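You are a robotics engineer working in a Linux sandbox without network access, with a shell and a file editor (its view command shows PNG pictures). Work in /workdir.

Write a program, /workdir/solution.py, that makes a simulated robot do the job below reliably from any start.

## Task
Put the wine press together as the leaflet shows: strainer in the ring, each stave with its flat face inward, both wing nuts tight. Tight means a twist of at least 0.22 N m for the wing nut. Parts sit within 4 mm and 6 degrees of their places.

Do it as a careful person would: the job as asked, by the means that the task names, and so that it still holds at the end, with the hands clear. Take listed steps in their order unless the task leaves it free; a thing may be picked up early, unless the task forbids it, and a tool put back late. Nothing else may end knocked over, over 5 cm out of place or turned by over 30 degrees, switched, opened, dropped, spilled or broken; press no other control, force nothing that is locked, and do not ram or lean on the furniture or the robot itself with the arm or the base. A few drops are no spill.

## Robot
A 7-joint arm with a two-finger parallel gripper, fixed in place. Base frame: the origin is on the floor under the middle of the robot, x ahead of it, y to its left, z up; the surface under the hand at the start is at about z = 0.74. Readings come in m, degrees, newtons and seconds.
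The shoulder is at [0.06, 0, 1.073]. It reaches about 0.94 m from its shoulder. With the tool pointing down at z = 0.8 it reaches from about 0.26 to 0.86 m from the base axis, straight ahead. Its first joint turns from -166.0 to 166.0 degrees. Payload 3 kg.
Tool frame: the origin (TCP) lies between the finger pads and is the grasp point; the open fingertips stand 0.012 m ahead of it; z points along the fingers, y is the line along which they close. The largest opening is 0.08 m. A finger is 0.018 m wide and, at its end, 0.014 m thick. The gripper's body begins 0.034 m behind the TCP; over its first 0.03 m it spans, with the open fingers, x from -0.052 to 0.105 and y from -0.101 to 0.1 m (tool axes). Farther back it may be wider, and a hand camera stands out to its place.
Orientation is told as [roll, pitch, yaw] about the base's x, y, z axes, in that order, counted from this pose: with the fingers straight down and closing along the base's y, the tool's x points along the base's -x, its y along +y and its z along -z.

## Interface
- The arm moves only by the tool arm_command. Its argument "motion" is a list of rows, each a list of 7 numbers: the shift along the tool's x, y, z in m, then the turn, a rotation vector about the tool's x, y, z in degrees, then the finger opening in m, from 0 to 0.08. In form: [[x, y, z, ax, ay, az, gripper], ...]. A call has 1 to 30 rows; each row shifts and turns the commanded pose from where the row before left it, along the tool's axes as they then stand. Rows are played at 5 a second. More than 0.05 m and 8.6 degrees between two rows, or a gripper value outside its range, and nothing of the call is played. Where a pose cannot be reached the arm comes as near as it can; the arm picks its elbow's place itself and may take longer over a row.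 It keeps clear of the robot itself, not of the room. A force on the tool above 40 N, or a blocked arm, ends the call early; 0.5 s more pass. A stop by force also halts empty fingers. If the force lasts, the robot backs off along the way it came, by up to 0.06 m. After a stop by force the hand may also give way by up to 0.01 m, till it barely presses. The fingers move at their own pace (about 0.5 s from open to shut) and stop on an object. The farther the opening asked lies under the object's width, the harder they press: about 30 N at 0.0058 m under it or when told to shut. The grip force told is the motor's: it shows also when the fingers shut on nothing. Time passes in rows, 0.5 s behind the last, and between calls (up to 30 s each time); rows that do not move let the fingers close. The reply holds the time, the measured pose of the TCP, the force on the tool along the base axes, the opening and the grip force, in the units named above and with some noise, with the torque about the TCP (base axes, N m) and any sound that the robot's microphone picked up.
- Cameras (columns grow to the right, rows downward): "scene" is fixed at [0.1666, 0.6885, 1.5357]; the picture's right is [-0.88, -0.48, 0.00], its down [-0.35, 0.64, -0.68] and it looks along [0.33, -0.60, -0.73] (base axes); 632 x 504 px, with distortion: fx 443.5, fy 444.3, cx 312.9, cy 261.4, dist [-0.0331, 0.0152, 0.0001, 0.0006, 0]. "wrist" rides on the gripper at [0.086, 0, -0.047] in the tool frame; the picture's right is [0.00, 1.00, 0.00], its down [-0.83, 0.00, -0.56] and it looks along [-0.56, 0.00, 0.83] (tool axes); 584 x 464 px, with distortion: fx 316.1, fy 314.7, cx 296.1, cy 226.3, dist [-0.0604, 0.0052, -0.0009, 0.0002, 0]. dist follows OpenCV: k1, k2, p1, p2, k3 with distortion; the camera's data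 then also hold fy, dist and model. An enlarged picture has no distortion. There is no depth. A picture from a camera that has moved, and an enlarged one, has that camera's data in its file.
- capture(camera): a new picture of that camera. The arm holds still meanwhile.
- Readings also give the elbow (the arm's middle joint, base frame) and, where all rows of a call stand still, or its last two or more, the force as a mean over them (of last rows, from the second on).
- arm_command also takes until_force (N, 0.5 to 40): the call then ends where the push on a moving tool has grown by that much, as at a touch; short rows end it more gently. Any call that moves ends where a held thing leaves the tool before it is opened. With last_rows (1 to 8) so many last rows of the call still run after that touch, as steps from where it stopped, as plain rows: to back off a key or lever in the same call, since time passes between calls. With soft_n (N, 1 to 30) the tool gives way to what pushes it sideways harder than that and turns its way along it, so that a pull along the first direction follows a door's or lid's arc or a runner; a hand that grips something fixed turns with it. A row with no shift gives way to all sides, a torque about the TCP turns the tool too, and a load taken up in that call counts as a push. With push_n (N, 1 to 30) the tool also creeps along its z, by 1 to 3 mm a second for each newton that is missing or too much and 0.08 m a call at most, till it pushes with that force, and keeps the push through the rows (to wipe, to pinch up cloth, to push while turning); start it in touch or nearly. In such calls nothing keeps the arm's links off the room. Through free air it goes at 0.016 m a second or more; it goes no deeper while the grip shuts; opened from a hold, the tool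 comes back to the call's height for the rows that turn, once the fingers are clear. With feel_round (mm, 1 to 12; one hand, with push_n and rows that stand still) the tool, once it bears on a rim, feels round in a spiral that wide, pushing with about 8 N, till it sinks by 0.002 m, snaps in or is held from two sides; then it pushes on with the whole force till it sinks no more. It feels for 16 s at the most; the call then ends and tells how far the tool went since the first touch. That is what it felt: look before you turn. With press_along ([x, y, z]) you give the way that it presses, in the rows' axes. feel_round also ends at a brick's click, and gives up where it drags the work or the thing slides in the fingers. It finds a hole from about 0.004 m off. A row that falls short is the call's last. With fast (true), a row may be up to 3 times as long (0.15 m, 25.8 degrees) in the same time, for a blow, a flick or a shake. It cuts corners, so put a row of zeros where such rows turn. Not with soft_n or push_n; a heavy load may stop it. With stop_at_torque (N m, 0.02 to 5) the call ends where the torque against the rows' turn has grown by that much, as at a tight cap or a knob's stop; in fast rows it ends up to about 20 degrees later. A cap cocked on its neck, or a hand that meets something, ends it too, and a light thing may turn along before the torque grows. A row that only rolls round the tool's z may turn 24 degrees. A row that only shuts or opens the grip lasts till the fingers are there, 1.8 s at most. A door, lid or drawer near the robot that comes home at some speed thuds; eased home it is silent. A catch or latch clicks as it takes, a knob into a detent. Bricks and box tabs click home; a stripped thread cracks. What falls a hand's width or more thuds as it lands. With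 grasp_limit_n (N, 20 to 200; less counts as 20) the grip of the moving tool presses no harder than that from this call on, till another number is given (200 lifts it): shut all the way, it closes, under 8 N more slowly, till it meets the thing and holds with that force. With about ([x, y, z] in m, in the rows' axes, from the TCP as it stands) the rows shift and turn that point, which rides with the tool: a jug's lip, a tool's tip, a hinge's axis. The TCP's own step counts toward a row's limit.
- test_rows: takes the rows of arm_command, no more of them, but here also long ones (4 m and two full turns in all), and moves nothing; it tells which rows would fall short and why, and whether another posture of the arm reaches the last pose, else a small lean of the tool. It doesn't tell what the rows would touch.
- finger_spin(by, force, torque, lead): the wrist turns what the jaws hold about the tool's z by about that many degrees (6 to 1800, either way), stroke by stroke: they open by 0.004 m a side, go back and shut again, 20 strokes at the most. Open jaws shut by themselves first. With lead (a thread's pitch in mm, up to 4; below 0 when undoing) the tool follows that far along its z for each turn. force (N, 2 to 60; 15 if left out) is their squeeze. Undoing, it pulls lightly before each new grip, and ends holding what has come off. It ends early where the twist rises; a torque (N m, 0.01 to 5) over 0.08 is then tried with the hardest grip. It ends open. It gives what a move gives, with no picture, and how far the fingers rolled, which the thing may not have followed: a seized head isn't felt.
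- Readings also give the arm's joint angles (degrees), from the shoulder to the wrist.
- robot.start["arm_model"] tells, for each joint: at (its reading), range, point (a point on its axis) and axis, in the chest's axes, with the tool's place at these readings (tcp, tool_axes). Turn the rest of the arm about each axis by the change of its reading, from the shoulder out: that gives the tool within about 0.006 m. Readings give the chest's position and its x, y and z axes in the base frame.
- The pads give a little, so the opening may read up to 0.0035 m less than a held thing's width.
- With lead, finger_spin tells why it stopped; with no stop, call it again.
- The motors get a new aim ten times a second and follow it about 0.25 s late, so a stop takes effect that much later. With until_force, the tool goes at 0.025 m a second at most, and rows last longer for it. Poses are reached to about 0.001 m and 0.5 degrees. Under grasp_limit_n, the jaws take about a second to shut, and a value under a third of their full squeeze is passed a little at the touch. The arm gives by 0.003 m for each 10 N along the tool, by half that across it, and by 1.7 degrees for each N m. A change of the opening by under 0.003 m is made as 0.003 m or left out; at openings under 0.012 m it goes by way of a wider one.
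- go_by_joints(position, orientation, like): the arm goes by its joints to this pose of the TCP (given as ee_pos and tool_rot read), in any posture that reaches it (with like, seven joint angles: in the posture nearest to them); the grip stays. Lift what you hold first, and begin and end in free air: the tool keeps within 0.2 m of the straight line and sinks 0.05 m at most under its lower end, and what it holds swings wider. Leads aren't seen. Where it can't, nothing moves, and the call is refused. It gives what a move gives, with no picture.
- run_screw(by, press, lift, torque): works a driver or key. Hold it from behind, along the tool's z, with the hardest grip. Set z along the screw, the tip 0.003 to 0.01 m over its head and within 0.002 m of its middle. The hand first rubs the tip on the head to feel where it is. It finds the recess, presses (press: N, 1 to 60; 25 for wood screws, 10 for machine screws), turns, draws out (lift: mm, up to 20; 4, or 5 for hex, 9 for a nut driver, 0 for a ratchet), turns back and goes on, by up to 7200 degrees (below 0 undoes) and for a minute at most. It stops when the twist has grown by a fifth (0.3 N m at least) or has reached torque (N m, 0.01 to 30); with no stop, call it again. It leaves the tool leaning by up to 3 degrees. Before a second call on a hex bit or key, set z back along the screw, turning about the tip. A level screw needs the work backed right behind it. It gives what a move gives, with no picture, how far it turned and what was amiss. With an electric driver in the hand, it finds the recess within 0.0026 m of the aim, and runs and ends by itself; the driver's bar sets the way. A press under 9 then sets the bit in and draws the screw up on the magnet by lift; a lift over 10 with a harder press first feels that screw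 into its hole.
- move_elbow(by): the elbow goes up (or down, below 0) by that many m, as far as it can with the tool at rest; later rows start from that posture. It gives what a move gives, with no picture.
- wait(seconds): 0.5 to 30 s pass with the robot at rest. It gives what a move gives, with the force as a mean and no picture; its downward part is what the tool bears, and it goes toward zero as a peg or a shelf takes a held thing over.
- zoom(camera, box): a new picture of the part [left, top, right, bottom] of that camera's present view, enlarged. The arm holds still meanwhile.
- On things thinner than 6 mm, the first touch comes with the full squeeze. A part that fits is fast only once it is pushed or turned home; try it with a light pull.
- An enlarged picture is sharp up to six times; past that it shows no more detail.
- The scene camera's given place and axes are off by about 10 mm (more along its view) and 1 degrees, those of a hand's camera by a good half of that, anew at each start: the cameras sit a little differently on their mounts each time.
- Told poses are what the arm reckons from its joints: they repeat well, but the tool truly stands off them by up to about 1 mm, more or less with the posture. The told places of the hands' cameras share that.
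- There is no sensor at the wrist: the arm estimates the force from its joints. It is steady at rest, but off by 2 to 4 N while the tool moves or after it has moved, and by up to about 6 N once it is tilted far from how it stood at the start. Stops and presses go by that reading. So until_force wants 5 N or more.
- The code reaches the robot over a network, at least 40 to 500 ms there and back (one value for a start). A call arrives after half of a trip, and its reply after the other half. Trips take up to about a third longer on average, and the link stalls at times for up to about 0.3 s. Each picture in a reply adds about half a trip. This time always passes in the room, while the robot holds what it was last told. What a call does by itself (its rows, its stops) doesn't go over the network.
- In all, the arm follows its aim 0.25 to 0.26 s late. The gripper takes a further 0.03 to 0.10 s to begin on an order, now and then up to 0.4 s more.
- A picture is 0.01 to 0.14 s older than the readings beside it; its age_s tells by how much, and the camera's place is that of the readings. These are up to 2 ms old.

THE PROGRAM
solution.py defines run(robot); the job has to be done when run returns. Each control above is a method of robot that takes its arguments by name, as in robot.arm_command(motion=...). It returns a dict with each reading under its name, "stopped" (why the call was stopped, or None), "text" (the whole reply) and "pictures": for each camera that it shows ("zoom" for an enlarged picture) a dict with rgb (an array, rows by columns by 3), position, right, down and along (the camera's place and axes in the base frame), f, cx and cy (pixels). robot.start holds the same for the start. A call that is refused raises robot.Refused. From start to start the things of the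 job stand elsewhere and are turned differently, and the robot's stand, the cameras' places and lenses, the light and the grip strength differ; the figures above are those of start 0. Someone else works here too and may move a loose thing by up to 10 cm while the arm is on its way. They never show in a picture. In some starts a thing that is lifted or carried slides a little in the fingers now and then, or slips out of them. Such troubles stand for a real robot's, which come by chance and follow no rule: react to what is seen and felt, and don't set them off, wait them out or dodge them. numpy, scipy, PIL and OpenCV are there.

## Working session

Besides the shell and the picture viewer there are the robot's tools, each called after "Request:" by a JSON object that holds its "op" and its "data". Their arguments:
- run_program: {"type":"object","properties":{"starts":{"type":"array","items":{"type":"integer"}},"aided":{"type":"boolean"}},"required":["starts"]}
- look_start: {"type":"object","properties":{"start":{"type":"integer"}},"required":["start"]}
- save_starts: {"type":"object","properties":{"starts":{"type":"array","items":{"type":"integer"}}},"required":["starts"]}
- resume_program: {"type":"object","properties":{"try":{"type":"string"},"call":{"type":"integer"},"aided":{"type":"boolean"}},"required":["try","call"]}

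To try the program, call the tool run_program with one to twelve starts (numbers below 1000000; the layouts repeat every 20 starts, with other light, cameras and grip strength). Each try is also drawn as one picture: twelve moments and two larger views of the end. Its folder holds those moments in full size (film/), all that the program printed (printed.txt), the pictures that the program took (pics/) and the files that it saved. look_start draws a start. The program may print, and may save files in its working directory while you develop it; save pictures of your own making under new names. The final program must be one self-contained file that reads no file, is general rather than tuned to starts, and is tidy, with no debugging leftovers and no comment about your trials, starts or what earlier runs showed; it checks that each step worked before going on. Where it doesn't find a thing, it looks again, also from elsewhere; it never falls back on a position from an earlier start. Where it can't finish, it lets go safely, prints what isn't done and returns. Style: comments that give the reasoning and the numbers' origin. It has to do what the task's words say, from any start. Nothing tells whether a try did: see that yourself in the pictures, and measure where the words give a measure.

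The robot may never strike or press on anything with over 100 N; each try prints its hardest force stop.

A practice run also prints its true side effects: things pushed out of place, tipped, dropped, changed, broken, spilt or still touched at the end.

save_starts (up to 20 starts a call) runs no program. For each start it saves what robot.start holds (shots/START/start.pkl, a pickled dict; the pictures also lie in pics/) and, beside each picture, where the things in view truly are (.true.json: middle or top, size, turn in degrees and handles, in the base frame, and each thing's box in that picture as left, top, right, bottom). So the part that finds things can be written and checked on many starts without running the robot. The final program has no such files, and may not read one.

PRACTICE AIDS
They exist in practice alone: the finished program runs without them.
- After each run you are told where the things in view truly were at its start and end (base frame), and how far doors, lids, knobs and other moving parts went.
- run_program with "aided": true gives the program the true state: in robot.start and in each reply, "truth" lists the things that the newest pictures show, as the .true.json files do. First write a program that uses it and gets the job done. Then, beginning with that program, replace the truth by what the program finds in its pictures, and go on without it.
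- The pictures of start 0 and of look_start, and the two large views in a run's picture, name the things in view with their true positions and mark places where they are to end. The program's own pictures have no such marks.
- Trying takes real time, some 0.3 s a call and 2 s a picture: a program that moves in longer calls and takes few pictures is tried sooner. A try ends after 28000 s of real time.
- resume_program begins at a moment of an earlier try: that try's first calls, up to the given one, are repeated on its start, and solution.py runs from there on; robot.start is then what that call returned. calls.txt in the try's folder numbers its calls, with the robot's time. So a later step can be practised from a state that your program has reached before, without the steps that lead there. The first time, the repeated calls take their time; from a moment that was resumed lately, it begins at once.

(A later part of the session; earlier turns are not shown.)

```bash
cd /workdir; cat src/b_vision.py
```

```text
# --------------------------------------------------------------------------- vision

class Picture:
    """A picture with its camera's pose.  correction is what the calibration found wrong
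    with the told pose, as a step in the camera's own axes."""

    def __init__(self, data, correction=(0,) * 6):
        u, _, v = np.linalg.svd(np.column_stack([data["right"], data["down"], data["along"]]))
        self.told = shift(*data["position"])
        self.told[:3, :3] = u @ v
        self.focal = np.array([data["f"], data.get("fy", data["f"])])
        self.centre = np.array([data["cx"], data["cy"]])
        self.dist = data.get("dist")
        self.size = np.array(data["rgb"].shape[1::-1])
        # Logarithms make steps of colour independent of the exposure; 16 keeps the grain
        # of dark places down.
        self.log = np.log(cv2.GaussianBlur(data["rgb"].astype(np.float32), (0, 0), 0.7) + 16)
        self.screen = []   # the hand, where it stands before the lens
        self.correct(correction)

    def correct(self, correction):
        self.pose = self.told @ step(correction)
        self.eye = at(self.pose)

    def project(self, points):
        X = (np.asarray(points) - self.eye) @ self.pose[:3, :3]
        x = X[..., :2] / np.maximum(X[..., 2:], 1e-3)
        if self.dist is not None:
            k1, k2, p1, p2, _ = self.dist
            u, v = x[..., :1], x[..., 1:]
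            r = np.minimum(u * u + v * v, 2.0)   # the polynomial is void outside the picture
            x = x * (1 + k1 * r + k2 * r * r) + np.concatenate(
                [2 * p1 * u * v + p2 * (r + 2 * u * u), p1 * (r + 2 * v * v) + 2 * p2 * u * v], -1).clip(-0.01, 0.01)
        return x * self.focal + self.centre

    def inside(self, pixels, margin=2):
        return np.all((pixels > margin) & (pixels < self.size - 1 - margin), axis=-1)

    def sample(self, pixels):
        grid = np.clip(pixels, -10, 5000).astype(np.float32)
        return cv2.remap(self.log, grid[..., 0], grid[..., 1], cv2.INTER_LINEAR, borderMode=cv2.BORDER_REPLICATE)

    def pixel_size(self, point):
        return norm(point - self.eye) / self.focal[0]


def chroma(log):
    """Red over green and green over blue."""
    return np.stack([log[..., 0] - log[..., 1], log[..., 1] - log[..., 2]], -1)


def material(name, tint):
    """How much a chroma, counted from the table's, is that of a material (0 to 1).  The red
    paint lies near (0.7, -0.1), oak and the rack near (0.1, 0.25), and the grey of steel and
    card near (-0.17, -0.05)."""
    red, yellow = tint[..., 0], tint[..., 1]
    if name == "red":
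        return np.clip((red - yellow - 0.15) / 0.2, 0, 1)
    if name == "wood":
        return np.clip((yellow - 0.1) / 0.12, 0, 1) * np.clip((0.5 - red) / 0.15, 0, 1)
    return np.clip((-red - 0.04) / 0.07, 0, 1) * np.clip((0.16 - yellow) / 0.08, 0, 1)


def flat_view(picture, centre, reach, cell):
    """The colours on a level square round centre, where it is seen, and the cells' places."""
    span = np.arange(-int(reach / cell), int(reach / cell) + 1) * cell
    points = np.stack([*np.meshgrid(span, span), np.zeros((len(span),) * 2)], -1) + centre
    pixels = picture.project(points)
    seen = picture.inside(pixels)
    if picture.screen:
        seen[seen] = ~hidden(points[seen], picture.eye, picture.screen)
    return picture.sample(pixels), seen, points


class Stencil:
    """What a thing looks like from above: its material inside its section at some height, and
    none in a band round that.  period is the turn after which the section repeats, and within
    the body blind it may look like anything."""

    def __init__(self, body, height, colour, period, blind=(), cell=0.003):
        self.height, self.colour = height, colour
        size = max(norm(apply(pose @ inv(shape.pose), shape.surface(0.01))[:, :2]).max() for shape, pose in body)
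        self.cell = min(cell, size / 16)
        self.reach = size + 5 * self.cell
        self.yaws = np.arange(0, period, np.degrees(2.5 * self.cell / size)) if period else [0.0]
        span = np.arange(-int(self.reach / self.cell), int(self.reach / self.cell) + 1) * self.cell
        grid = np.stack([*np.meshgrid(span, span), np.full((len(span),) * 2, height)], -1)
        self.kernels = []
        for yaw in self.yaws:
            turned = apply(turn(z=-yaw), grid)
            d = np.where(distance(turned, blind) < 0, np.inf, distance(turned, body)) / self.cell
            inner, band = d < 0, (d > 2) & (d < 5)
            self.kernels.append((inner / inner.sum() - band / band.sum()).astype(np.float32))

    def matches(self, picture, table_chroma, centre, radius, count=3):
        """The best (score, pose) within radius of a point of the table; 1 is a perfect score."""
        colours, seen, points = flat_view(picture, centre + UP * self.height, radius + self.reach, self.cell)
        # What is out of sight speaks neither for nor against a match.
        found = np.where(seen, material(self.colour, chroma(colours) - table_chroma), 0.3).astype(np.float32)
        scores = np.array([cv2.filter2D(found, -1, kernel) for kernel in self.kernels])
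        best, which = scores.max(0), scores.argmax(0)
        best[norm(points[..., :2] - centre[:2]) > radius] = -1
        out = []
        for _ in range(count):
            index = np.unravel_index(best.argmax(), best.shape)
            out.append((float(best[index]), level([*points[index][:2], centre[2]], self.yaws[which[index]])))
            best[norm(points - points[index]) < 0.7 * self.reach] = -1
        return out


FAINTEST_EDGE = 0.04   # change of log colour per pixel; the grain of the wood stays under it
FEWEST_POINTS = 12     # of an outline; fewer would fit anywhere


def contrast(change):
    """The size of a step of log colour.  Shadows change all channels alike, so chroma counts extra."""
    return np.hypot(norm(change), 2 * norm(chroma(change)))


class Edges:
    """The edges of a body that a picture should show: points, and their normals in the picture."""

    def __init__(self, picture, body, others=()):
        self.picture = picture
        spacing = 7 * picture.pixel_size(at(body[0][1]))
        rows = []
        for shape, pose in body:
            if shape.edges:
                local = shape.outline(apply(inv(pose), picture.eye), spacing)
                rows.append(np.c_[apply(pose, local[:, :3]), local[:, 3:] @ pose[:3, :3].T])
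        points, tangents = np.hsplit(np.vstack(rows), 2)
        pixels = picture.project(points)
        along = picture.project(points + 1e-4 * tangents) - pixels
        # An edge that points at the camera shows too little of itself.
        keep = picture.inside(pixels, 4) & (norm(along) > 0.25e-4 / picture.pixel_size(points))
        keep[keep] = ~hidden(points[keep], picture.eye, [*body, *others, *picture.screen])
        self.points, self.pixels = points[keep], pixels[keep]
        self.along = along[keep] / norm(along[keep])[:, None]
        self.normals = self.along[:, ::-1] * [1, -1]

    def strengths(self, reach):
        """Offsets along the normals, in half pixels, and the step of colour at each."""
        offsets = np.arange(-2 * int(reach) - 3, 2 * int(reach) + 4) / 2
        across = self.pixels[:, None] + offsets[:, None] * self.normals[:, None]
        colours = sum(self.picture.sample(across + k * self.along[:, None]) for k in (-2, 0, 2)) / 3
        return offsets[1:-1], contrast(colours[:, 2:] - colours[:, :-2])

    def nearest(self, reach):
        """The offset of the clearest step near each point, and whether there is one."""
        offsets, g = self.strengths(reach)
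        peak = (g[:, 1:-1] >= g[:, :-2]) & (g[:, 1:-1] >= g[:, 2:])
        i = np.argmax(np.sqrt(g[:, 1:-1]) * peak * np.exp(-0.5 * (offsets[1:-1] / reach) ** 2), 1) + 1
        k = np.arange(len(g))
        before, top, after = g[k, i - 1], g[k, i], g[k, i + 1]
        fine = np.clip((before - after) / (before - 2 * top + after - 1e-9), -1, 1) / 4
        return offsets[i] + fine, peak[k, i - 1] & (top > FAINTEST_EDGE)

    def borne_out(self):
        """For each point, whether the picture shows a step within 0.35 mm or a pixel of it."""
        limit = max(1.0, 0.00035 / self.picture.pixel_size(self.points[0]))
        offsets, found = self.nearest(2.5 * limit)
        return found & (np.abs(offsets) < limit)

    def slopes(self, frame, spread):
        """How far the points move along their normals for a hundredth of each spread, per spread."""
        columns = []
        for d in np.diag(spread)[spread > 0]:
            there = self.picture.project(apply(frame @ step(d / 100) @ inv(frame), self.points))
            columns.append(100 * ((there - self.pixels) * self.normals).sum(1))
        return np.column_stack(columns)


def best_guess(views, frame, spread, width):
    """Try a cloud of motions, narrowed round the best again and again, and return the one that
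    lays most points of the views' edges on steps of colour."""
    slopes = np.vstack([edges.slopes(frame, spread) for edges in views])
    reach = min(60.0, 2 * width * np.percentile(norm(slopes), 90) + 3)
    offsets, g = zip(*(edges.strengths(reach) for edges in views))
    offsets, g = offsets[0], np.vstack(g)
    g = (g / (g + 2 * FAINTEST_EDGE)).astype(np.float32)
    random = np.random.default_rng(0)
    dof, rows = slopes.shape[1], np.arange(len(g))
    parents = np.zeros((1, dof))
    while True:
        blur = 0.2 * width * np.median(norm(slopes))
        cloud = parents[random.integers(len(parents), size=1200)] + width * random.normal(size=(1200, dof))
        cloud = np.vstack([parents, cloud])
        wide = cv2.dilate(g, np.ones((1, 2 * int(blur) + 1)))
        wide = cv2.GaussianBlur(wide, (0, 1), max(blur, 0.5), sigmaY=0.01)
        index = np.clip(np.rint(2 * (cloud @ slopes.T - offsets[0])), 0, len(offsets) - 1).astype(int)
        score = wide[rows, index].mean(1) - 0.002 * (cloud ** 2).sum(1)
        parents = cloud[np.argsort(-score)[:20]]
        if blur < 0.4:
            return parents[0]
        width *= 0.4


def fit(pictures, body, frame, spread, others=()):
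    """The motion that lays a body's edges on the pictures, and the agreement then: the share of
    its visible edges that they show.

    spread says how far the body may be off: a shift and a turn in the axes of frame, with
    zeros for what is known."""
    spread = np.array(spread, float)
    total = np.zeros(np.count_nonzero(spread))

    def motion():
        d = np.zeros(6)
        d[spread > 0] = total * spread[spread > 0]
        return frame @ step(d) @ inv(frame)

    def views():
        seen = [Edges(picture, moved(body, motion()), others) for picture in pictures]
        return [edges for edges in seen if len(edges.points) >= FEWEST_POINTS]

    for width in (1.0, 0.3):
        if seen := views():
            total = total + best_guess(seen, frame, spread, width)
    for reach in (3.0, 2.0, 1.5):
        if not (seen := views()):
            return np.eye(4), 0.0
        offsets, found = np.hstack([edges.nearest(reach) for edges in seen])
        slopes = np.vstack([edges.slopes(frame, spread) for edges in seen])[found > 0]
        offsets, change = offsets[found > 0], np.zeros(len(total))
        for _ in range(5):   # least squares that gives little weight to far points
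            weighted = slopes.T / (1 + (3 * (offsets - slopes @ change) / reach) ** 2)
            change = np.linalg.solve(weighted @ slopes + 2 * np.eye(len(total)), weighted @ offsets - 2 * total)
        total = total + change
    borne = [edges.borne_out() for edges in views()]
    return motion(), float(np.concatenate(borne).mean()) if borne else 0.0


def solve_camera(pictures, shapes, poses, height):
    """The camera's correction and the pose of a level thing, from pictures of it in which it seemed
    to have the given poses.  height is what is told of the table."""
    marks = []
    for picture, pose in zip(pictures, poses):
        edges = Edges(picture, place(shapes, pose))
        offsets, found = edges.nearest(2)
        pixels = edges.pixels + offsets[:, None] * edges.normals
        marks.append((apply(inv(pose), edges.points[found]), pixels[found], edges.normals[found]))
    guess = level([*at(poses[0])[:2], height], yaw_of(poses[0]))
    # Likely sizes: the mount's error as the robot's data give it, the thing's pose, and what
    # the arm's own reckoning is off by in each view.
    scale = np.r_[[0.005] * 3, [0.7] * 3, 0.01, 0.01, 0.002, 0, 0, 5, [0.0004] * 3 * len(pictures)]

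    def misses(x):
        values, out = x * scale, [x]
        for picture, (points, pixels, normals), wander in zip(pictures, marks, values[12:].reshape(-1, 3)):
            picture.correct(values[:6])
            there = picture.project(apply(guess @ step(values[6:12]), points) + wander)
            out.append(np.arctan(((there - pixels) * normals).sum(1)))
        return np.concatenate(out)

    best = least_squares(misses, np.zeros(len(scale))).x * scale
    return best[:6], guess @ step(best[6:12]), np.abs(best[12:]).max()
```

```bash
cd /workdir; cat dev/dbg.py; cat dev/sim.py; cat dev/ed.py; cat dev/lib.py; cat dev/e5.py
```

```text
# ---- development only
import pickle, time, traceback
np.set_printoptions(precision=4,suppress=True,linewidth=200)
SHOTS=[]; LOG=open('log.txt','w'); CUR={}
def log(*t):
    a=CUR.get('arm'); print(f"{a.reply['time']:6.1f}" if a else '',*t,file=LOG,flush=True)
def rgb(pic): return np.clip(np.exp(pic.log)-16,0,255).astype(np.uint8)[:,:,::-1].copy()
def draw(pic,body,others=(),im=None,col=None):
    im=rgb(pic) if im is None else im
    if not body: return im
    e=Edges(pic,body,others)
    if len(e.points)==0: return im
    limit=max(1.0,0.00035/pic.pixel_size(e.points[0]));o,f=e.nearest(2.5*limit)
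    for u,ok in zip(e.pixels,f&(abs(o)<limit)): cv2.circle(im,tuple((u*16).astype(int)),18,col or ((0,255,0) if ok else (255,0,255)),-1,cv2.LINE_AA,4)
    return im
def snap(name,pic,body=(),others=()):
    n=f'{len(SHOTS):03d}_{name.replace(" ","")}'; cv2.imwrite(n+'.jpg',draw(pic,body,others),[1,85]);SHOTS.append(name); return n
def state(a):
    l=a.reply; return f"p {at(a.pose)} pol {polar(a.pose)[3:].round(0)} F {l['contact_force']} T {l['ft_torque']} w {l['gripper_width']} {(l['stopped'] or '')[:50]}"
def say(a,*t): log(*t,'|',state(a))
def P(T): return f'[{at(T).round(4)} yaw {yaw_of(T):.1f} lean {lean_of(T):.1f}]'
def D(A,B):
    d=as_step(inv(A)@B); return f'{((at(B)-at(A))*1e3).round(1)}{d[3:].round(1)}'
def wrapm(cls,name,after):
    f=getattr(cls,name)
    def g(self,*a,**k):
        t=time.time()
        try: r=f(self,*a,**k)
        except Trouble as e: log('!!',name,e); raise
        after(self,r,time.time()-t,*a,**k); return r
    setattr(cls,name,g)
_init=Arm.__init__
def _i(self,robot): _init(self,robot); CUR['arm']=self
Arm.__init__=_i
_pic=Arm.picture
def _p(self,points=None):
    p=_pic(self,points); CUR['n']=CUR.get('n',0)+1; p.n=CUR['n']; return p
Arm.picture=_p
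FITS=[]
def _fit(self,r,dt,part,pose,spread,picture,*more,frame=None):
    others=bodies(self.known(*self.family(part)))+(moved(bodies(self.family(part)[1:]),r[1]@inv(part.pose)) if part.pose is not None else [])
    if len(more)==3 and r[0]<.5: return
    n=snap(part.name,picture,place(part.shapes,r[1]),others) if not more or r[0]>.55 else ''
    FITS.append((picture.n,part.name,r[1],r[0],self.arm.correction,self.arm.pose,self.arm.width,part is self.held,[(o.name,o.pose) for o in self.known(part)]))
    log('  fit',n,'pic',picture.n,'HELD' if part is self.held else '',round(r[0],2),D(pose,r[1]),P(r[1]))
wrapm(Bench,'fitted',_fit)
wrapm(Bench,'choose',lambda s,r,dt,*a,**k: log('  choose',f'{dt:.1f}s cost {r[0]:.0f} open {r[1]:.3f}',[polar(l[-1])[[1,3,4,5]].round(2).tolist() for l in r[2]]))
wrapm(Arm,'feel',lambda s,r,dt,pose,*a,**k: say(s,'  feel',r,'left',((at(pose)-at(s.pose))*1e3).round(1)))
wrapm(Arm,'grip',lambda s,r,dt,o,*a: say(s,'  grip',o,s.reply['finger_force']))
wrapm(Arm,'untwist',lambda s,r,dt,g: say(s,'  UNTWIST',D(g,s.pose),s.reply['joint angles']))
for _n in ('lay_out','scan','identify','set_down','crank','tighten','see_nut','thread_takes','recover','find','take','bring','set_in','let_go','calibrate','survey','count_staves','press','inspect','review'):
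    for _c in (Bench,Handler,Retriever,NutFitter,Job):
        if _n in _c.__dict__: wrapm(_c,_n,lambda s,r,dt,*a,_n=_n,**k: log(_n,getattr(a[0],'name','') if a else '',f'{dt:.0f}s',r if _n in('identify','inspect','review','crank','tighten','see_nut','thread_takes') else ''))
def dump(): pickle.dump(FITS,open('fits.pkl','wb'))
_play=Arm.play
def _pl(self,poses,**k):
    r=_play(self,poses,**k)
    if not r and not (k.get('until_force')==6): say(self,'  STOP',len(poses),k)
    if 'heard' in self.reply['text'] or 'sound' in self.reply['text']: log('  SOUND',[l for l in self.reply['text'].split('\n') if 'heard' in l or 'sound' in l])
    return r
Arm.play=_pl
from lib import *
import time
class FA(Arm):
    def __init__(s,pose,width):
        s.pose=s.aim=pose; s.width=width; s.opening=.03; s.asked=0
        s.mount=np.eye(4); s.mount[:3,:3]=np.array([[0,1,0],[-.83,0,-.56],[-.56,0,.83]]).T; s.mount[:3,3]=.086,0,-.047
    def reaches(s,p): s.asked+=1; return True
def state(run,n,name):
    """Job as it stood at a fit; returns job, part"""
    R=Run(run); f=[f for f in R.fits if f[0]==n and f[1]==name][-1]
    j=Job(FA(f[5],f[6])); pool=j.loose+j.staves+j.studs
    def give(nm,T):
        p=next(p for p in pool if p.name==nm and p.pose is None); p.pose=T; return p
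    part=give(name,f[2])
    for nm,T in f[8]: give(nm,T)
    j.table=j.pan.pose[2,3]
    ps=[loadpic(x,np.zeros(6)) for x in R.files[:4]]
    from t4 import screen
    [screen(p) for p in ps]; views=[(p,p.eye*[1,1,0]+[0,0,.74]) for p in ps[:3]]
    j.tint=np.median(np.vstack([(lambda c,s,_:chroma(c[s]))(*flat_view(p,s,.15,.01)) for p,s in views]),0)
    j.map_table(views,bearing(ps[1].eye-SHOULDER)); j.look_at=lambda *a:None; j.arm.picture=lambda:ps[3]; j.map_stands(ps[:3]); del j.look_at,j.arm.picture
    return j,part
class Done(Exception): pass
def plan(j,f,*a):
    ch=j.choose
    def c(o,*b):
        o=list(o); t=time.time()
        try: r=ch(o,*b)
        except Stuck: print('  stuck',len(o),round(time.time()-t,1)); raise Done
        print('  options',len(o),round(time.time()-t,1),'s cost',round(r[0]),'open',r[1],[polar(l[-1])[[1,3,4,5]].round(2).tolist() for l in r[2]]); j.last=r; raise Done
    j.choose=c
    try: f(*a)
    except Done: pass
    del j.choose
import os
os.chdir('/workdir')
def sub(f,a,b):
    s=open(f).read(); assert s.count(a)>=1,(f,a); open(f,'w').write(s.replace(a,b,1))
def span(f,a,b,new):
    s=open(f).read(); i=s.index(a); j=s.index(b,i) if b else len(s); open(f,'w').write(s[:i]+new+s[j:])
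A,B,C,D,E_,S,F,G=['src/'+n for n in ('a_geometry.py','b_vision.py','c_arm.py','d_bench.py','e_handler.py','f_strays.py','g_nuts.py','h_job.py')]
import glob,pickle,json,sys,os
sys.path.insert(0,'/workdir')
from mont import mont
for f in sorted(glob.glob('/workdir/src/[a-y]_*.py')): exec(compile(open(f).read(),f,'exec'))
np.set_printoptions(precision=4,suppress=True,linewidth=200)
def rgb(pic): return np.clip(np.exp(pic.log)-16,0,255).astype(np.uint8)[:,:,::-1].copy()
def draw(pic,body,others=(),im=None,col=None):
    im=rgb(pic) if im is None else im; e=Edges(pic,body,others)
    if len(e.points)==0: return im
    limit=max(1.0,0.00035/pic.pixel_size(e.points[0]));o,f=e.nearest(2.5*limit)
    for u,ok in zip(e.pixels,f&(abs(o)<limit)): cv2.circle(im,tuple((u*16).astype(int)),18,col or ((0,255,0) if ok else (255,0,255)),-1,cv2.LINE_AA,4)
    return im
def loadpic(path,corr=None):
    d=json.load(open(path[:-4]+'.json'));d['rgb']=cv2.imread(path)[:,:,::-1]; return Picture(d,corr)
SH={'pan':PAN,'ring':RING,'strainer':STRAINER,'rack':RACK,'hoop':HOOP,'crossbar':CROSSBAR,'wing nut':NUT,'stave':STAVE,'stud':STUD}
class Run:
    def __init__(s,name):
        s.dir=glob.glob(f'/workdir/runs/{name}*')[0]; s.fits=pickle.load(open(s.dir+'/fits.pkl','rb'))
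        s.files=[f for f in sorted(glob.glob(s.dir+'/pics/*.png'),key=lambda f:int(f.split('/')[-1].split('_')[0])) if '/000_' not in f and 'scene' not in f]
    def get(s,n,name=None):
        f=[f for f in s.fits if f[0]==n and name in(None,f[1])][-1]
        pic=loadpic(s.files[n-1],f[4]); pic.screen=place(hand_shapes(f[6])[:4],f[5]); pic.tool=f[5]
        return pic,f[2],[i for nm,T in f[8] for i in place(SH[nm],T)]

_steps=Job.steps
def _s(self):
    def logged(name,action):
        def go():
            log('=====',name,self.setbacks)
            if self.setbacks>5 or self.arm.reply["time"]>2700: raise RuntimeError('dev abort')
            action()
        return name,go
    return [logged(*s) for s in _steps(self) if not any(s[0].startswith(k) for k in SKIP)]
Job.steps=_s
_run=run
SKIP=()
def run(robot):
    t=time.time()
    try: _run(robot)
    except Exception: print(traceback.format_exc()[-900:])
    dump(); print('real',round(time.time()-t))
```

```bash
cd /workdir; cat src/h_job.py; cat src/g_nuts.py
```

```text
# -------------------------------------------------------------------------- the job

# The task allows 4 mm and 6 degrees; a margin is kept for the error of measuring.
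GAP_ALLOWED, ANGLE_ALLOWED = 0.003, 4.5
FARTHEST_STUD = 0.71   # from the shoulder; up to there the hand can lean every way to pass the handle


class Job(NutFitter):

    def __init__(self, arm):
        super().__init__(arm)
        ring, pan = self.ring, self.pan
        self.seats = {
            ring: Seat(pan, turns(shift(z=PAN_FLOOR), 30), PAN_RIM - PAN_FLOOR, (0.0, 0.005)),
            self.strainer: Seat(ring, turns(STANDING, 30), RING_HEIGHT),
            self.hoop: Seat(ring, turns(shift(z=SLOT_FLOOR + HOOP_STEP), 30), STAVE_LENGTH - HOOP_STEP, (0.01, 0.0115)),
            self.crossbar: Seat(pan, turns(shift(z=POST_SHOULDER - BAR_BOTTOM), 180), STUD_TOP - POST_SHOULDER,
                                vantage=(0.05, 0.04, -0.04))}
        self.slots = [Seat(ring, [slot], RING_HEIGHT - SLOT_FLOOR, (0.0, 0.004, 0.008, 0.0115)) for slot in SLOTS]

    def get_bearings(self):
        if not self.spots:
            self.survey()
        self.calibrate()
        self.find(self.pan)
        for stud, x in zip(self.studs, (POST_X, -POST_X)):
            stud.pose, stud.carrier = self.pan.pose @ shift(x, 0, STUD_TOP), self.pan
        self.find(self.crossbar)
        self.count_staves()

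    def draw_nearer(self):
        """Draw the empty pan in by its rim if a stud is too far out for its nut to be turned.  That is done
        once, by less than the 5 cm that would count as out of place, and not over any other part."""
        pan = self.pan
        excess = max(norm((at(stud.pose) - SHOULDER)[:2]) for stud in self.studs) - FARTHEST_STUD
        shadow = pan.cloud() * [1, 1, 0] + UP * (self.table + 0.003)
        ways = [(min(excess, most), heading(bearing(SHOULDER - at(pan.pose)) + side))
                for most in (0.04, 0.025) for side in (0, 15, -15, 30, -30)]
        ways = [(by, way) for by, way in ways if self.room(shadow + by * way, *self.family(pan)) > 0.006]
        if excess < 0.01 or pan.attempts or not ways:
            return
        by, way = ways[0]
        tips = [hand_down(at(pan.pose) + (PAN_FLOOR + 0.004) * UP + 0.05 * way, yaw, pitch) @ shift(z=-FINGERTIP)
                for yaw in range(0, 360, 15) for pitch in (0, 10, -10, 20, -20)]
        # The fingertips meet the rim 25 mm on, where the hand still has to be clear of the posts.
        _, self.arm.opening, ((start,), _) = self.choose((0, 0.0, [[tip], [shift(*0.025 * way + 0.015 * UP) @ tip]])
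                                                         for tip in tips)
        self.travel(self.aloft(start))
        self.arm.rest()
        if not self.review() or self.descend(start) or not self.arm.feel(shift(*0.03 * way) @ start):
            raise Trouble("the pan is no longer where it was")
        pan.attempts, touch = 1, self.arm.aim
        self.arm.play(line(touch, shift(*(by + 0.004) * way) @ touch, 0.004))   # the arm gives by 4 mm or more
        self.put(pan, shift(*(at(self.arm.pose) - at(touch)) * [1, 1, 0]) @ pan.pose)
        self.arm.go(shift(*-0.015 * way) @ self.arm.aim)
        self.find(pan)

    def inspect(self, part, seat):
        """Measure a part that was let go in its seat; returns its shift and angle from there."""
        seated = min(map(seat.placed, seat.poses), key=lambda pose: norm(as_step(inv(pose) @ part.pose)[3:]))
        self.arm.go(raised(self.arm.aim, self.arm.aim[2, 3] + 0.02))
        self.arm.rest()
        picture = self.picture_of(part, 0.012)
        share, pose = max((self.fitted(part, pose, [0.001, 0.001, 0.002, 1.5, 1.5, 1.5], picture)
                           for pose in (seated, shift(z=0.006) @ seated)), key=by_merit)
        if share < SURE:
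            part.lost = True
            raise Trouble(f"the {part.name} is not to be seen in its place")
        part.pose = pose
        return seat.miss(part)

    def mount(self, part, seat):
        part.attempts += 1
        self.install(part, seat)
        self.let_go()
        for _ in range(5):
            gap, angle = self.inspect(part, seat)
            if norm(gap) < GAP_ALLOWED and angle < ANGLE_ALLOWED:
                part.carrier = seat.carrier
                return
            if not 0.001 < gap[2] < seat.entry:
                break
            # It hangs on its way down, and is pressed where it stands highest.
            points = part.cloud()
            top = apply(part.pose, [0, 0, STAVE_LENGTH]) if part.shapes is STAVE else points[points[:, 2].argmax()]
            self.press(top, gap[2] + 0.004, 10)
        raise Trouble(f"the {part.name} does not sit in its place")

    def mount_stave(self, seat):
        """A fallen stave goes first, since it is in the way; if it cannot be got at, it waits until the rack
        is emptier.  Of those in the rack the far ones go first, while the near ones need not be reached over."""
        waiting = sorted((stave for stave in self.staves if stave.carrier is not self.ring),
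                         key=lambda stave: (stave.attempts, stave.carrier is not None, -norm(stave.centre() - SHOULDER)))
        for stave in waiting:
            with contextlib.suppress(Stuck):
                if self.held in (None, stave):
                    return self.mount(stave, seat)
        raise Stuck("no stave can be brought to the slot")

    def steps(self):
        def mounting(part):
            return part.name, functools.partial(self.mount, part, self.seats[part])

        return [("finding the parts", self.get_bearings), ("drawing the pan into reach", self.draw_nearer),
                mounting(self.ring), mounting(self.strainer),
                *[(f"stave {i + 1}", functools.partial(self.mount_stave, slot)) for i, slot in enumerate(self.slots)],
                mounting(self.hoop),
                *[("laying out a wing nut", functools.partial(self.lay_out, nut)) for nut in self.nuts],
                mounting(self.crossbar),
                *[(f"wing nut {i + 1}", functools.partial(self.fit_nut, stud)) for i, stud in enumerate(self.studs)]]

    def persist(self, name, action, tries=10):
        """Do a step, and again from what is then seen if it goes wrong; False if it never works."""
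        for self.setbacks in range(tries):
            try:
                if self.setbacks:
                    self.recover()
                if self.held and self.setbacks % 2 == 0:   # a fresh grip may do better
                    self.set_down(self.held)
                action()
                return True
            except (Trouble, self.arm.robot.Refused) as trouble:
                print(f"{name}: {trouble}")
        return False

    def withdraw(self):
        """Set down what is still held, and take the hand up and back, clear of everything."""
        self.recover()
        if self.held:
            self.set_down(self.held)
        self.travel(drawn_in(raised(self.arm.aim, self.ceiling() + 0.15), 0.4))

    def release(self):
        """The last resort: lower the held part until something bears it, and open the fingers."""
        self.descend(raised(self.arm.aim, self.table + self.hang(self.arm.aim) - 0.002))
        self.let_go()


def run(robot):
    job = Job(Arm(robot))
    undone = list(itertools.dropwhile(lambda step: job.persist(*step), job.steps()))
    if not job.persist("clearing the hand", job.withdraw, 2) and job.held:
        job.persist("letting go", job.release, 2)
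    print("Not done: " + ", ".join(name for name, _ in undone) if undone else "The wine press is assembled.")


# ------------------------------------------------------------------------ wing nuts

THREAD_PITCH = 0.00125   # an 8 mm thread
TIGHT = 0.36             # N m; 0.22 is asked, and the arm's estimate may be off by 0.1
WEDGE_FORCE = 20         # N, the softest grip there is; behind the wings it makes 0.5 to 0.6 N m


def crank_pose(hub, angle, yaw, side, wrist):
    """The pose in which one finger of the open hand bears on the wing that points along angle.

    hub is the point of the stud's axis at the fingertip's height.  The hand keeps its yaw, and the
    wrist stays where it is, a level offset from the axis, so that only the finger circles."""
    half = np.array([0.00875, 0.00675, 0])   # of the fingertip's section
    along, ahead = heading(angle - yaw), heading(angle - yaw - 90)
    # The fingertip's leading corner pushes 17 mm from the axis.  It changes over to the next
    # corner a little before the wing is parallel to the side between them.
    corner = half * np.tanh(3 * heading(angle - yaw - 100))
    middle = (0.017 - corner @ along) * along - (WING_HALF + half @ np.abs(ahead)) * ahead
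    tip = hub + apply(turn(z=yaw), middle)
    back = hub + wrist + UP * (WRIST + FINGERTIP) - tip
    lean = np.degrees(np.cross(UP, back / norm(back)))
    return shift(*tip) @ turn(*lean) @ hand_down([0, 0, 0], yaw) @ shift(0, -side * (0.04 + half[1]), -FINGERTIP)


class NutFitter(Retriever):
    """The crossbar's handle leaves the hand a third of a turn at most.  So a nut is started on its
    stud in the fingers, run down with one fingertip, and tightened in the fingers again."""

    def fitted(self, part, pose, spread, *pictures, frame=None):
        """However a lying or held nut has rocked about its axis, it is noted as level.  The fingers have
        to take it and leave it level, or the lower one would meet the table."""
        trial, held = functools.partial(super().fitted, part, frame=frame), part is self.held
        if part not in self.nuts or not held and lean_of(pose) < 45:
            return trial(pose, spread, *pictures)
        rocks = (0, NUT_ROCK, -NUT_ROCK) if held or lean_of(pose) < 105 else (0,)
        share, found = max((trial(pose @ turn(z=rock), spread, *pictures) for rock in rocks), key=by_merit)
        rock = yaw_of(inv(pose) @ found) if held else np.degrees(np.arctan(found[2, 0] / found[2, 1]))
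        return share, found @ turn(z=-rock)

    def identify(self, part, pose, spread=ROUGH):
        found = super().identify(part, pose, spread)
        if found and part in self.nuts:
            part.carrier = next((stud for stud in self.studs if norm(at(stud.pose) - at(part.pose)) < 0.015), None)
        return found

    def sight_press(self):
        """Turning a nut can shift the whole press.  Its crossbar shows best, and has under 1 mm of play."""
        share, pose = self.fitted(self.crossbar, self.crossbar.pose, np.multiply(NEAR, [2, 2, 0.5, 1, 1, 1]),
                                  self.picture_of(self.crossbar))
        if share > SURE:
            self.put(self.pan, pose @ inv(self.crossbar.pose) @ self.pan.pose)
        return share > SURE

    def sight(self, part):
        """A stud has too few edges to be found alone, and the nut in the hand may hide it."""
        if part not in self.studs:
            return super().sight(part)
        if not self.sight_press():
            return False
        self.measure(part, [0.001, 0.001, 0, 0, 0, 0])
        return True

    def lay_out(self, nut):
        """Move a nut to a free spot before the crossbar goes on, whose handle would keep the forearm
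        from reaching behind the press.  If the nut cannot be got at yet, that is left for later."""
        if self.held is None:
            self.find(nut)
        try:
            self.set_down(nut)
        except Stuck:
            if self.held:
                raise

    def start_nut(self, nut, stud):
        seat = Seat(stud, turns(shift(z=-0.003), 15), 0.003, twist=50)
        nut.attempts += 1
        self.install(nut, seat, lambda height: height < 0.0025 and self.thread_takes(seat.twist))
        self.let_go(0.012)
        nut.carrier = stud

    def thread_takes(self, twist):
        """Turn the held nut with a light push; True if it then withstands a light pull."""
        pushed, axis = shift(z=-0.0008) @ self.arm.aim, at(self.arm.pose @ self.grasp)
        turned = [swung(pushed, axis, -angle) for angle in np.linspace(0, twist, 11)[1:]]
        if not self.arm.play(turned):
            raise Trouble("the wing nut would not turn")
        self.arm.rest()
        height = self.arm.pose[2, 3]
        self.arm.play(line(self.arm.aim, shift(z=0.005) @ self.arm.aim, 0.001), until_force=5)
        self.arm.rest()
        if self.arm.pose[2, 3] - height > 0.0025:
            self.arm.go(raised(self.arm.aim, height + 0.008))
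            self.arm.go(raised(pushed, height + 0.008))
            return False
        self.arm.go(raised(self.arm.aim, height))
        return True

    def see_nut(self, nut, stud, yaw):
        """Measure a nut on its stud, with the wings near yaw; returns the gap under it."""
        self.arm.opening = 0.08
        for side, pitch in ((None, 15), (70, 5), (-70, 5)):
            self.look_at(at(stud.pose), side and side + bearing(at(stud.pose) - SHOULDER), pitch)
            if not self.sight_press():
                self.find(self.pan)
                continue
            top = self.crossbar.pose[2, 3] + BAR_TOP
            nut.pose = level([*at(stud.pose)[:2], nut.pose[2, 3]], yaw)
            picture = self.picture_of(nut, 0.015)
            share, pose = max((self.fitted(nut, shift(z=lift) @ nut.pose @ turn(z=more), [0.001] * 3 + [0, 0, 12], picture)
                               for more in (0, -30, 30, 60, -60, 90) for lift in (0, (top - nut.pose[2, 3]) / 2)),
                              key=by_merit)
            if share > 0.6:   # with one wing right and the other wrong, a fit reaches 0.55
                nut.pose, stud.pose = pose, shift(*(at(pose) - at(stud.pose))[:2]) @ stud.pose
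                return pose[2, 3] - top
        nut.carrier, nut.lost = None, True
        raise Trouble("the wing nut is not on its stud")

    def crank(self, nut, angle):
        """Push a wing round by an angle; False if it met resistance before that."""
        def pose(turned, setting):
            hub = at(nut.pose) + UP * (0.0155 - THREAD_PITCH * max(turned, 0) / 360)
            return crank_pose(hub, yaw_of(nut.pose) - turned, *setting)

        outward = bearing(nut.centre() - self.pan.centre())
        # The last turn is the lowest, where the handle is most in the way.  The finger may have to
        # leave anywhere on it.
        options = [(100 * norm(wrist), 0.08, [[pose(angle - back, setting)] for back in range(360, 0, -45)], setting)
                   for yaw in range(0, 360, 15) for side in (1, -1)
                   for wrist in [apply(turn(z=outward), [out, across, 0]) for out in (0.03, 0.06, 0, -0.04, -0.08)
                                 for across in (0, 0.06, -0.06, 0.12, -0.12)]
                   for setting in [(outward + yaw, side, wrist)]]
        _, self.arm.opening, _, setting = self.choose(options, nut, nut.carrier, self.pan)
        start = pose(-35, setting)   # well behind the wing
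        self.travel(shift(z=0.02) @ start)
        if self.arm.feel(start):
            raise Trouble("the finger did not get in behind the wing")
        turned = np.arange(-20, angle + 20, 20)
        poses = [pose(t, setting) for t in turned]
        done = self.arm.play(poses, until_force=9)
        self.arm.go(raised(self.arm.aim, self.arm.aim[2, 3] + 0.02))
        reached = turned[np.argmin([norm((at(p) - at(self.arm.pose))[:2]) for p in poses])]
        return done, yaw_of(nut.pose) - reached

    def tighten(self, nut):
        """Shut the fingers aslant behind the wings, which drives them on by up to 20 degrees; returns
        the torque that took.  The arm is at rest meanwhile, when its reading is at its best."""
        options = []
        for half, lean, way, behind, lift in itertools.product((0, 180), range(0, 48, 8), range(0, 360, 30), (32, 39),
                                                               (0, 0.004, 0.008)):
            # From 32 degrees behind, the fingers' edges meet the wings just inside their tips.  A
            # leaning finger is broader.  The other choices are for where the handle is in the way.
            hand = turn(*lean * heading(way)) @ hand_down([0, 0, 0], yaw_of(nut.pose) + half - 90 + behind + 0.4 * lean)
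            tool = shift(*at(nut.pose) + (0.016 + lift) * UP) @ hand @ shift(z=-0.004)
            approach = raised(tool @ shift(z=-0.03), tool[2, 3] + 0.03)
            options.append((0.2 * lean + 2 * (behind - 32) + 2000 * lift, 0.054, [[approach, tool, approach]]))
        _, opening, ((approach, tool, _),) = self.choose(options, nut)
        self.arm.opening = opening
        self.travel(approach)
        if self.descend(tool):
            self.arm.play(line(self.arm.aim, approach, 0.01))
            raise Trouble("the fingers did not get round the wing nut")
        torques = []
        for width, limit in ((opening, 200), (0.0, WEDGE_FORCE), (opening, 200)):
            self.arm.grip(width, limit)
            self.arm.rest()
            torques.append(self.arm.reply["ft_torque"][2])
        self.arm.go(approach, pace=0.015)
        return torques[1] - (torques[0] + torques[2]) / 2

    def fit_nut(self, stud):
        nut = self.held or min((nut for nut in self.nuts if nut.carrier in (None, stud)),
                               key=lambda nut: (nut.carrier is None, not nut.lost, nut.attempts))
        if self.held is None and nut.carrier is None:
            self.find(nut)
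        if nut.carrier is None:
            self.start_nut(nut, stud)
        elif nut.carrier is not stud:
            raise Trouble("the wing nut is on the other stud")
        yaw, loose = yaw_of(nut.pose), True
        for _ in range(16):
            gap = self.see_nut(nut, stud, yaw)
            # The gap is seen to a millimetre or so; for the rest, what the finger has felt counts.
            if loose or gap > 0.003:
                loose, yaw = self.crank(nut, 360 * np.clip(gap / THREAD_PITCH + 1, 2, 4))
            else:
                torque = self.tighten(nut)
                if torque > TIGHT:
                    return
                loose, yaw = torque < 0.08, yaw_of(nut.pose) - 15
        raise Trouble("the wing nut does not get tight")
```

```bash
cd /workdir; for s in 9 11 13 15 16 17 8 18; do echo "== $s"; grep -E '!!' runs/036_start$s/log.txt | cut -c1-170; done; cat src/f_strays.py
```

```text
== 9
 865.3 !! bring the arm did not get to its aim (stopped in row 3: the held thing left the tool; the commanded pose is now the measured one)
 865.3 !! set_in the arm did not get to its aim (stopped in row 3: the held thing left the tool; the commanded pose is now the measured one)
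 865.3 !! set_down the arm did not get to its aim (stopped in row 3: the held thing left the tool; the commanded pose is now the measured one)
 865.3 !! lay_out the arm did not get to its aim (stopped in row 3: the held thing left the tool; the commanded pose is now the measured one)
1379.7 !! tighten the arm did not get to its aim (out of reach)
== 11
 259.1 !! bring the arm did not get to its aim (stopped in row 4: the held thing left the tool; the commanded pose is now the measured one)
 259.1 !! set_in the arm did not get to its aim (stopped in row 4: the held thing left the tool; the commanded pose is now the measured one)
 340.1 !! take the arm did not get to its aim (stopped in row 3: the held thing left the tool; the commanded pose is now the measured one)
 897.5 !! find the stave is nowhere to be seen
 897.5 !! find the stave is nowhere to be seen
1201.1 !! take the hand met something on its way to the stave
1635.8 !! take the arm did not get to its aim (stopped in row 3: the held thing left the tool; the commanded pose is now the measured one)
2379.8 !! tighten the arm did not get to its aim (out of reach)
2432.0 !! tighten the arm did not get to its aim (out of reach)
2479.3 !! tighten the arm did not get to its aim (out of reach)
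2526.3 !! tighten the arm did not get to its aim (out of reach)
== 13
 166.4 !! take the strainer is no longer where it was
 242.4 !! take the arm did not get to its aim (stopped in row 4: the held thing left the tool; the commanded pose is now the measured one)
 612.0 !! take the arm did not get to its aim (stopped in row 4: the held thing left the tool; the commanded pose is now the measured one)
 740.7 !! bring the arm did not get to its aim (stopped in row 9: the held thing left the tool; the commanded pose is now the measured one)
 740.7 !! set_in the arm did not get to its aim (stopped in row 9: the held thing left the tool; the commanded pose is now the measured one)
1349.9 !! find the stave is nowhere to be seen
1349.9 !! find the stave is nowhere to be seen
1753.8 !! bring the arm did not get to its aim (stopped in row 24: the held thing left the tool; the commanded pose is now the measured one)
1753.8 !! set_in the arm did not get to its aim (stopped in row 24: the held thing left the tool; the commanded pose is now the measured one)
1753.8 !! set_down the arm did not get to its aim (stopped in row 24: the held thing left the tool; the commanded pose is now the measured one)
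1753.8 !! lay_out the arm did not get to its aim (stopped in row 24: the held thing left the tool; the commanded pose is now the measured one)
== 15
 651.9 !! bring the arm did not get to its aim (stopped in row 11: the held thing left the tool; the commanded pose is now the measured one)
 651.9 !! set_in the arm did not get to its aim (stopped in row 11: the held thing left the tool; the commanded pose is now the measured one)
1197.2 !! bring the arm did not get to its aim (stopped in row 12: the held thing left the tool; the commanded pose is now the measured one)
1197.2 !! set_in the arm did not get to its aim (stopped in row 12: the held thing left the tool; the commanded pose is now the measured one)
== 16
 972.4 !! take the wing nut is no longer where it was
 972.4 !! set_down the wing nut is no longer where it was
 972.4 !! lay_out the wing nut is no longer where it was
== 17
== 8
 781.3 !! bring the arm did not get to its aim (stopped in row 11: the held thing left the tool; the commanded pose is now the measured one)
 781.3 !! set_in the arm did not get to its aim (stopped in row 11: the held thing left the tool; the commanded pose is now the measured one)
 864.5 !! take the arm did not get to its aim (stopped in row 4: the held thing left the tool; the commanded pose is now the measured one)
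 864.5 !! set_down the arm did not get to its aim (stopped in row 4: the held thing left the tool; the commanded pose is now the measured one)
 864.5 !! lay_out the arm did not get to its aim (stopped in row 4: the held thing left the tool; the commanded pose is now the measured one)
== 18
 931.5 !! choose no pose of the hand is both in reach and clear
 931.5 !! take no pose of the hand is both in reach and clear
 931.5 !! choose no pose of the hand is both in reach and clear
 931.5 !! take no pose of the hand is both in reach and clear
 931.5 !! set_down no pose of the hand is both in reach and clear
 934.7 !! choose no pose of the hand is both in reach and clear
 934.7 !! take no pose of the hand is both in reach and clear
 934.7 !! choose no pose of the hand is both in reach and clear
 934.7 !! take no pose of the hand is both in reach and clear
 934.7 !! set_down no pose of the hand is both in reach and clear
 936.6 !! choose no pose of the hand is both in reach and clear
 936.6 !! take no pose of the hand is both in reach and clear
 936.6 !! choose no pose of the hand is both in reach and clear
 936.6 !! take no pose of the hand is both in reach and clear
 936.6 !! set_down no pose of the hand is both in reach and clear
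 938.6 !! choose no pose of the hand is both in reach and clear
 938.6 !! take no pose of the hand is both in reach and clear
 938.6 !! choose no pose of the hand is both in reach and clear
 938.6 !! take no pose of the hand is both in reach and clear
 938.6 !! set_down no pose of the hand is both in reach and clear
 940.5 !! choose no pose of the hand is both in reach and clear
 940.5 !! take no pose of the hand is both in reach and clear
 940.5 !! choose no pose of the hand is both in reach and clear
 940.5 !! take no pose of the hand is both in reach and clear
 940.5 !! set_down no pose of the hand is both in reach and clear
 942.4 !! choose no pose of the hand is both in reach and clear
 942.4 !! take no pose of the hand is both in reach and clear
 942.4 !! choose no pose of the hand is both in reach and clear
 942.4 !! take no pose of the hand is both in reach and clear
 942.4 !! set_down no pose of the hand is both in reach and clear


# --------------------------------------------------------------------- fallen staves

BAR_TURN = 5   # degrees between the directions in which bars are sought


def bar_scores(picture, points, known):
    """For each direction in the picture, how much it looks like the middle of a stave at each point:
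    a long straight edge 5 to 13 mm off on either side.  A stave has the rack's colour, so that only
    its edges tell it, and those of the known body do not count."""
    plain = np.ones(picture.size[::-1], np.float32)
    if known:
        edges = Edges(picture, known)
        for pixel, along in zip(edges.pixels, edges.along):
            cv2.line(plain, *np.rint([pixel - 4 * along, pixel + 4 * along]).astype(int), 0, 3)
    pixels = picture.project(points)
    scale, half = 0.001 / picture.pixel_size(points.mean(0)), 260   # the cells are millimetres
    square = np.stack(np.meshgrid(*[np.arange(-half, half + 1)] * 2), -1)
    scores = []
    for angle in range(0, 180, BAR_TURN):
        axes = turn(z=angle)[:2, :2]
        grid = (picture.size / 2 + scale * square @ axes.T).astype(np.float32)
        colours = cv2.blur(picture.sample(grid), (7, 1))
        edge = contrast(np.roll(colours, 1, 0) - np.roll(colours, -1, 0))
        edge = edge / (edge + 3 * FAINTEST_EDGE) * cv2.remap(plain, grid, None, cv2.INTER_LINEAR)
        lines = cv2.blur(cv2.dilate(edge, np.ones((3, 1))), (95, 1))
        sides = cv2.dilate(np.maximum(lines - cv2.blur(lines, (1, 21)), 0), np.ones((9, 1)))
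        bars = np.sqrt(np.roll(sides, 9, 0) * np.roll(sides, -9, 0))
        column, row = np.rint((pixels - picture.size / 2) @ axes / scale + half).clip(0, 2 * half).astype(int).T
        scores.append(bars[row, column])
    return np.array(scores).T


def bar_poses(pictures, points, floor, known, count=20):
    """Poses, about their middles, of the staves that several pictures agree on best, among the
    points and no lower than the floor."""
    scores = [bar_scores(picture, points, known) for picture in pictures]
    best = np.argsort(-sum(score.max(1) for score in scores))[:6000]
    points = points[best]
    ways = np.array([turn(z=yaw) @ turn(y=lean) for lean in range(90, -1, -6)
                     for yaw in np.arange(0, 360, 5 / np.sin(np.radians(max(lean, 1))))])
    total = 0
    for picture, score in zip(pictures, scores):
        slopes = np.stack([picture.project(points + 0.001 * d) - picture.project(points) for d in np.eye(3)], -1)
        du, dv = (slopes @ ways[:, :3, 2].T).transpose(1, 0, 2)
        index = np.rint(np.degrees(np.arctan2(dv, du)) / BAR_TURN).astype(int) % score.shape[1]
        total = total + np.take_along_axis(score[best], index, 1)
    total[points[:, 2:] - STAVE_LENGTH / 2 * ways[:, 2, 2] < floor - 0.004] = 0
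    poses = []
    for _ in range(count):
        i, k = np.unravel_index(total.argmax(), total.shape)
        poses.append(shift(*points[i]) @ ways[k])
        axis = ways[k, :3, 2]
        near = (norm(np.cross(points - points[i], axis)) < 0.012) & (norm(points - points[i]) < 0.04)
        total[np.ix_(near, np.abs(ways[:, :3, 2] @ axis) > 0.94)] = 0
    return poses


class Retriever(Handler):
    """A stave that slips may come to lie anyhow, on the rack or against it, so it is sought in space."""

    def stave_fit(self, stave, poses, spread, pictures):
        """The best (agreement, pose) of a stave near any of some poses; spread is in its own axes."""
        others, trials = bodies(other for other in self.known(stave) if not other.lost), [(0.0, poses[0])]
        for pose in poses:
            share, pose = self.fitted(stave, pose, spread, *pictures, frame=pose @ shift(*stave.middle))
            points = apply(pose, stave.points)
            shown = sum(np.mean(picture.inside(picture.project(points))) > 0.6 for picture in pictures)
            # Its axis is 6.5 mm under its faces.  The ends may be in a hole, of which the models know nothing.
            axis = apply(pose, stave.middle + np.outer(np.linspace(-0.03, 0.03, 13), UP))
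            if shown > 1 and points[:, 2].min() > self.table - 0.004 and distance(axis, others).min() > 0.003:
                trials.append((share, pose))
        return max(trials, key=by_merit)

    def scan(self, stave, centre):
        """Likely poses of a stave within 0.14 m of a point of the table, from four pictures."""
        span = np.arange(-0.14, 0.141, 0.004)
        known = bodies(other for other in self.known(stave) if not other.lost)
        floor = centre + np.stack(np.meshgrid(span, span, [0.0]), -1).reshape(-1, 3)
        pictures = []
        for yaw, pitch in ((0, 34), (-75, 5), (45, 0), (165, 5)):
            self.look_at(centre, bearing(centre - SHOULDER) + yaw, pitch)
            pictures.append(self.arm.picture(centre + 1.3 * (floor - centre)))
        # It can be high up only where it has the press to lean on.
        points = np.vstack([floor + UP * z for z in np.arange(0.006, 0.125, 0.004)])
        points = points[(points[:, 2] < self.table + 0.075) | (norm((points - self.pan.centre())[:, :2]) < 0.1)]
        bars = bar_poses(pictures, points[distance(points, known) > 0.002], self.table, known)
        tries = [[bar @ turn(z=roll) @ shift(*-stave.middle) for roll in range(0, 180, 45)] for bar in bars]
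        holes = [self.rack.pose @ hole for hole in RACK_HOLES] + [self.ring.pose @ slot for slot in SLOTS]
        tries += [[hole] for hole in holes if norm((at(hole) - centre)[:2]) < 0.15]
        found = [self.stave_fit(stave, poses, [0.003, 0.003, 0.008, 3, 3, 12], pictures) for poses in tries]
        return [pose for share, pose in sorted(found, key=lambda trial: -trial[0])[:2] if share > 0.52]

    def identify(self, part, pose, spread=ROUGH):
        """A stave is seen from three sides, which tells its faces apart."""
        if part.shapes is not STAVE:
            return super().identify(part, pose, spread)
        part.pose, pictures = pose, []
        across = bearing(pose[:3, 2]) + 90 if 30 < lean_of(pose) < 150 else yaw_of(pose)
        for yaw, pitch in ((across, -5), (across + 90, 20), (across + 180, -5)):
            self.look_at(part.centre(), yaw, pitch)
            pictures.append(self.picture_of(part, 0.014))
        for spread in ([0.002, 0.002, 0.003, 3, 3, 6], [0.001, 0.001, 0.001, 1, 1, 2]):
            share, pose = self.stave_fit(part, [pose, pose @ turn(z=180)], spread, pictures)
        if share < 0.6:   # models laid on the rack or on plank joints reach 0.55
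            return False
        part.pose, part.lost = pose @ OTHER_END_UP if lean_of(pose) > 90 else pose, False
        return True

    def sight(self, part):
        """One picture can tell that a stray stave is still there, but cannot improve on the three that found it."""
        if part.shapes is not STAVE or part.carrier:
            return super().sight(part)
        return self.fitted(part, part.pose, [0.0007] * 3 + [0.7] * 3, self.picture_of(part))[0] > SURE

    def find(self, part, spread=ROUGH):
        if part.shapes is not STAVE:
            return super().find(part, spread)
        if part.carrier:
            super().find(part.carrier)
        fell = part.pose
        if not part.lost and self.identify(part, fell):
            return
        part.carrier, part.lost, scanned = None, True, []
        for centre in (at(fell), at(self.rack.pose), at(self.pan.pose)):
            centre = np.r_[centre[:2], self.table]
            if all(norm(centre - other) > 0.04 for other in scanned):
                if any(self.identify(part, pose) for pose in self.scan(part, centre)):
                    return
                scanned.append(centre)
        part.pose = fell
        super().find(part)
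```

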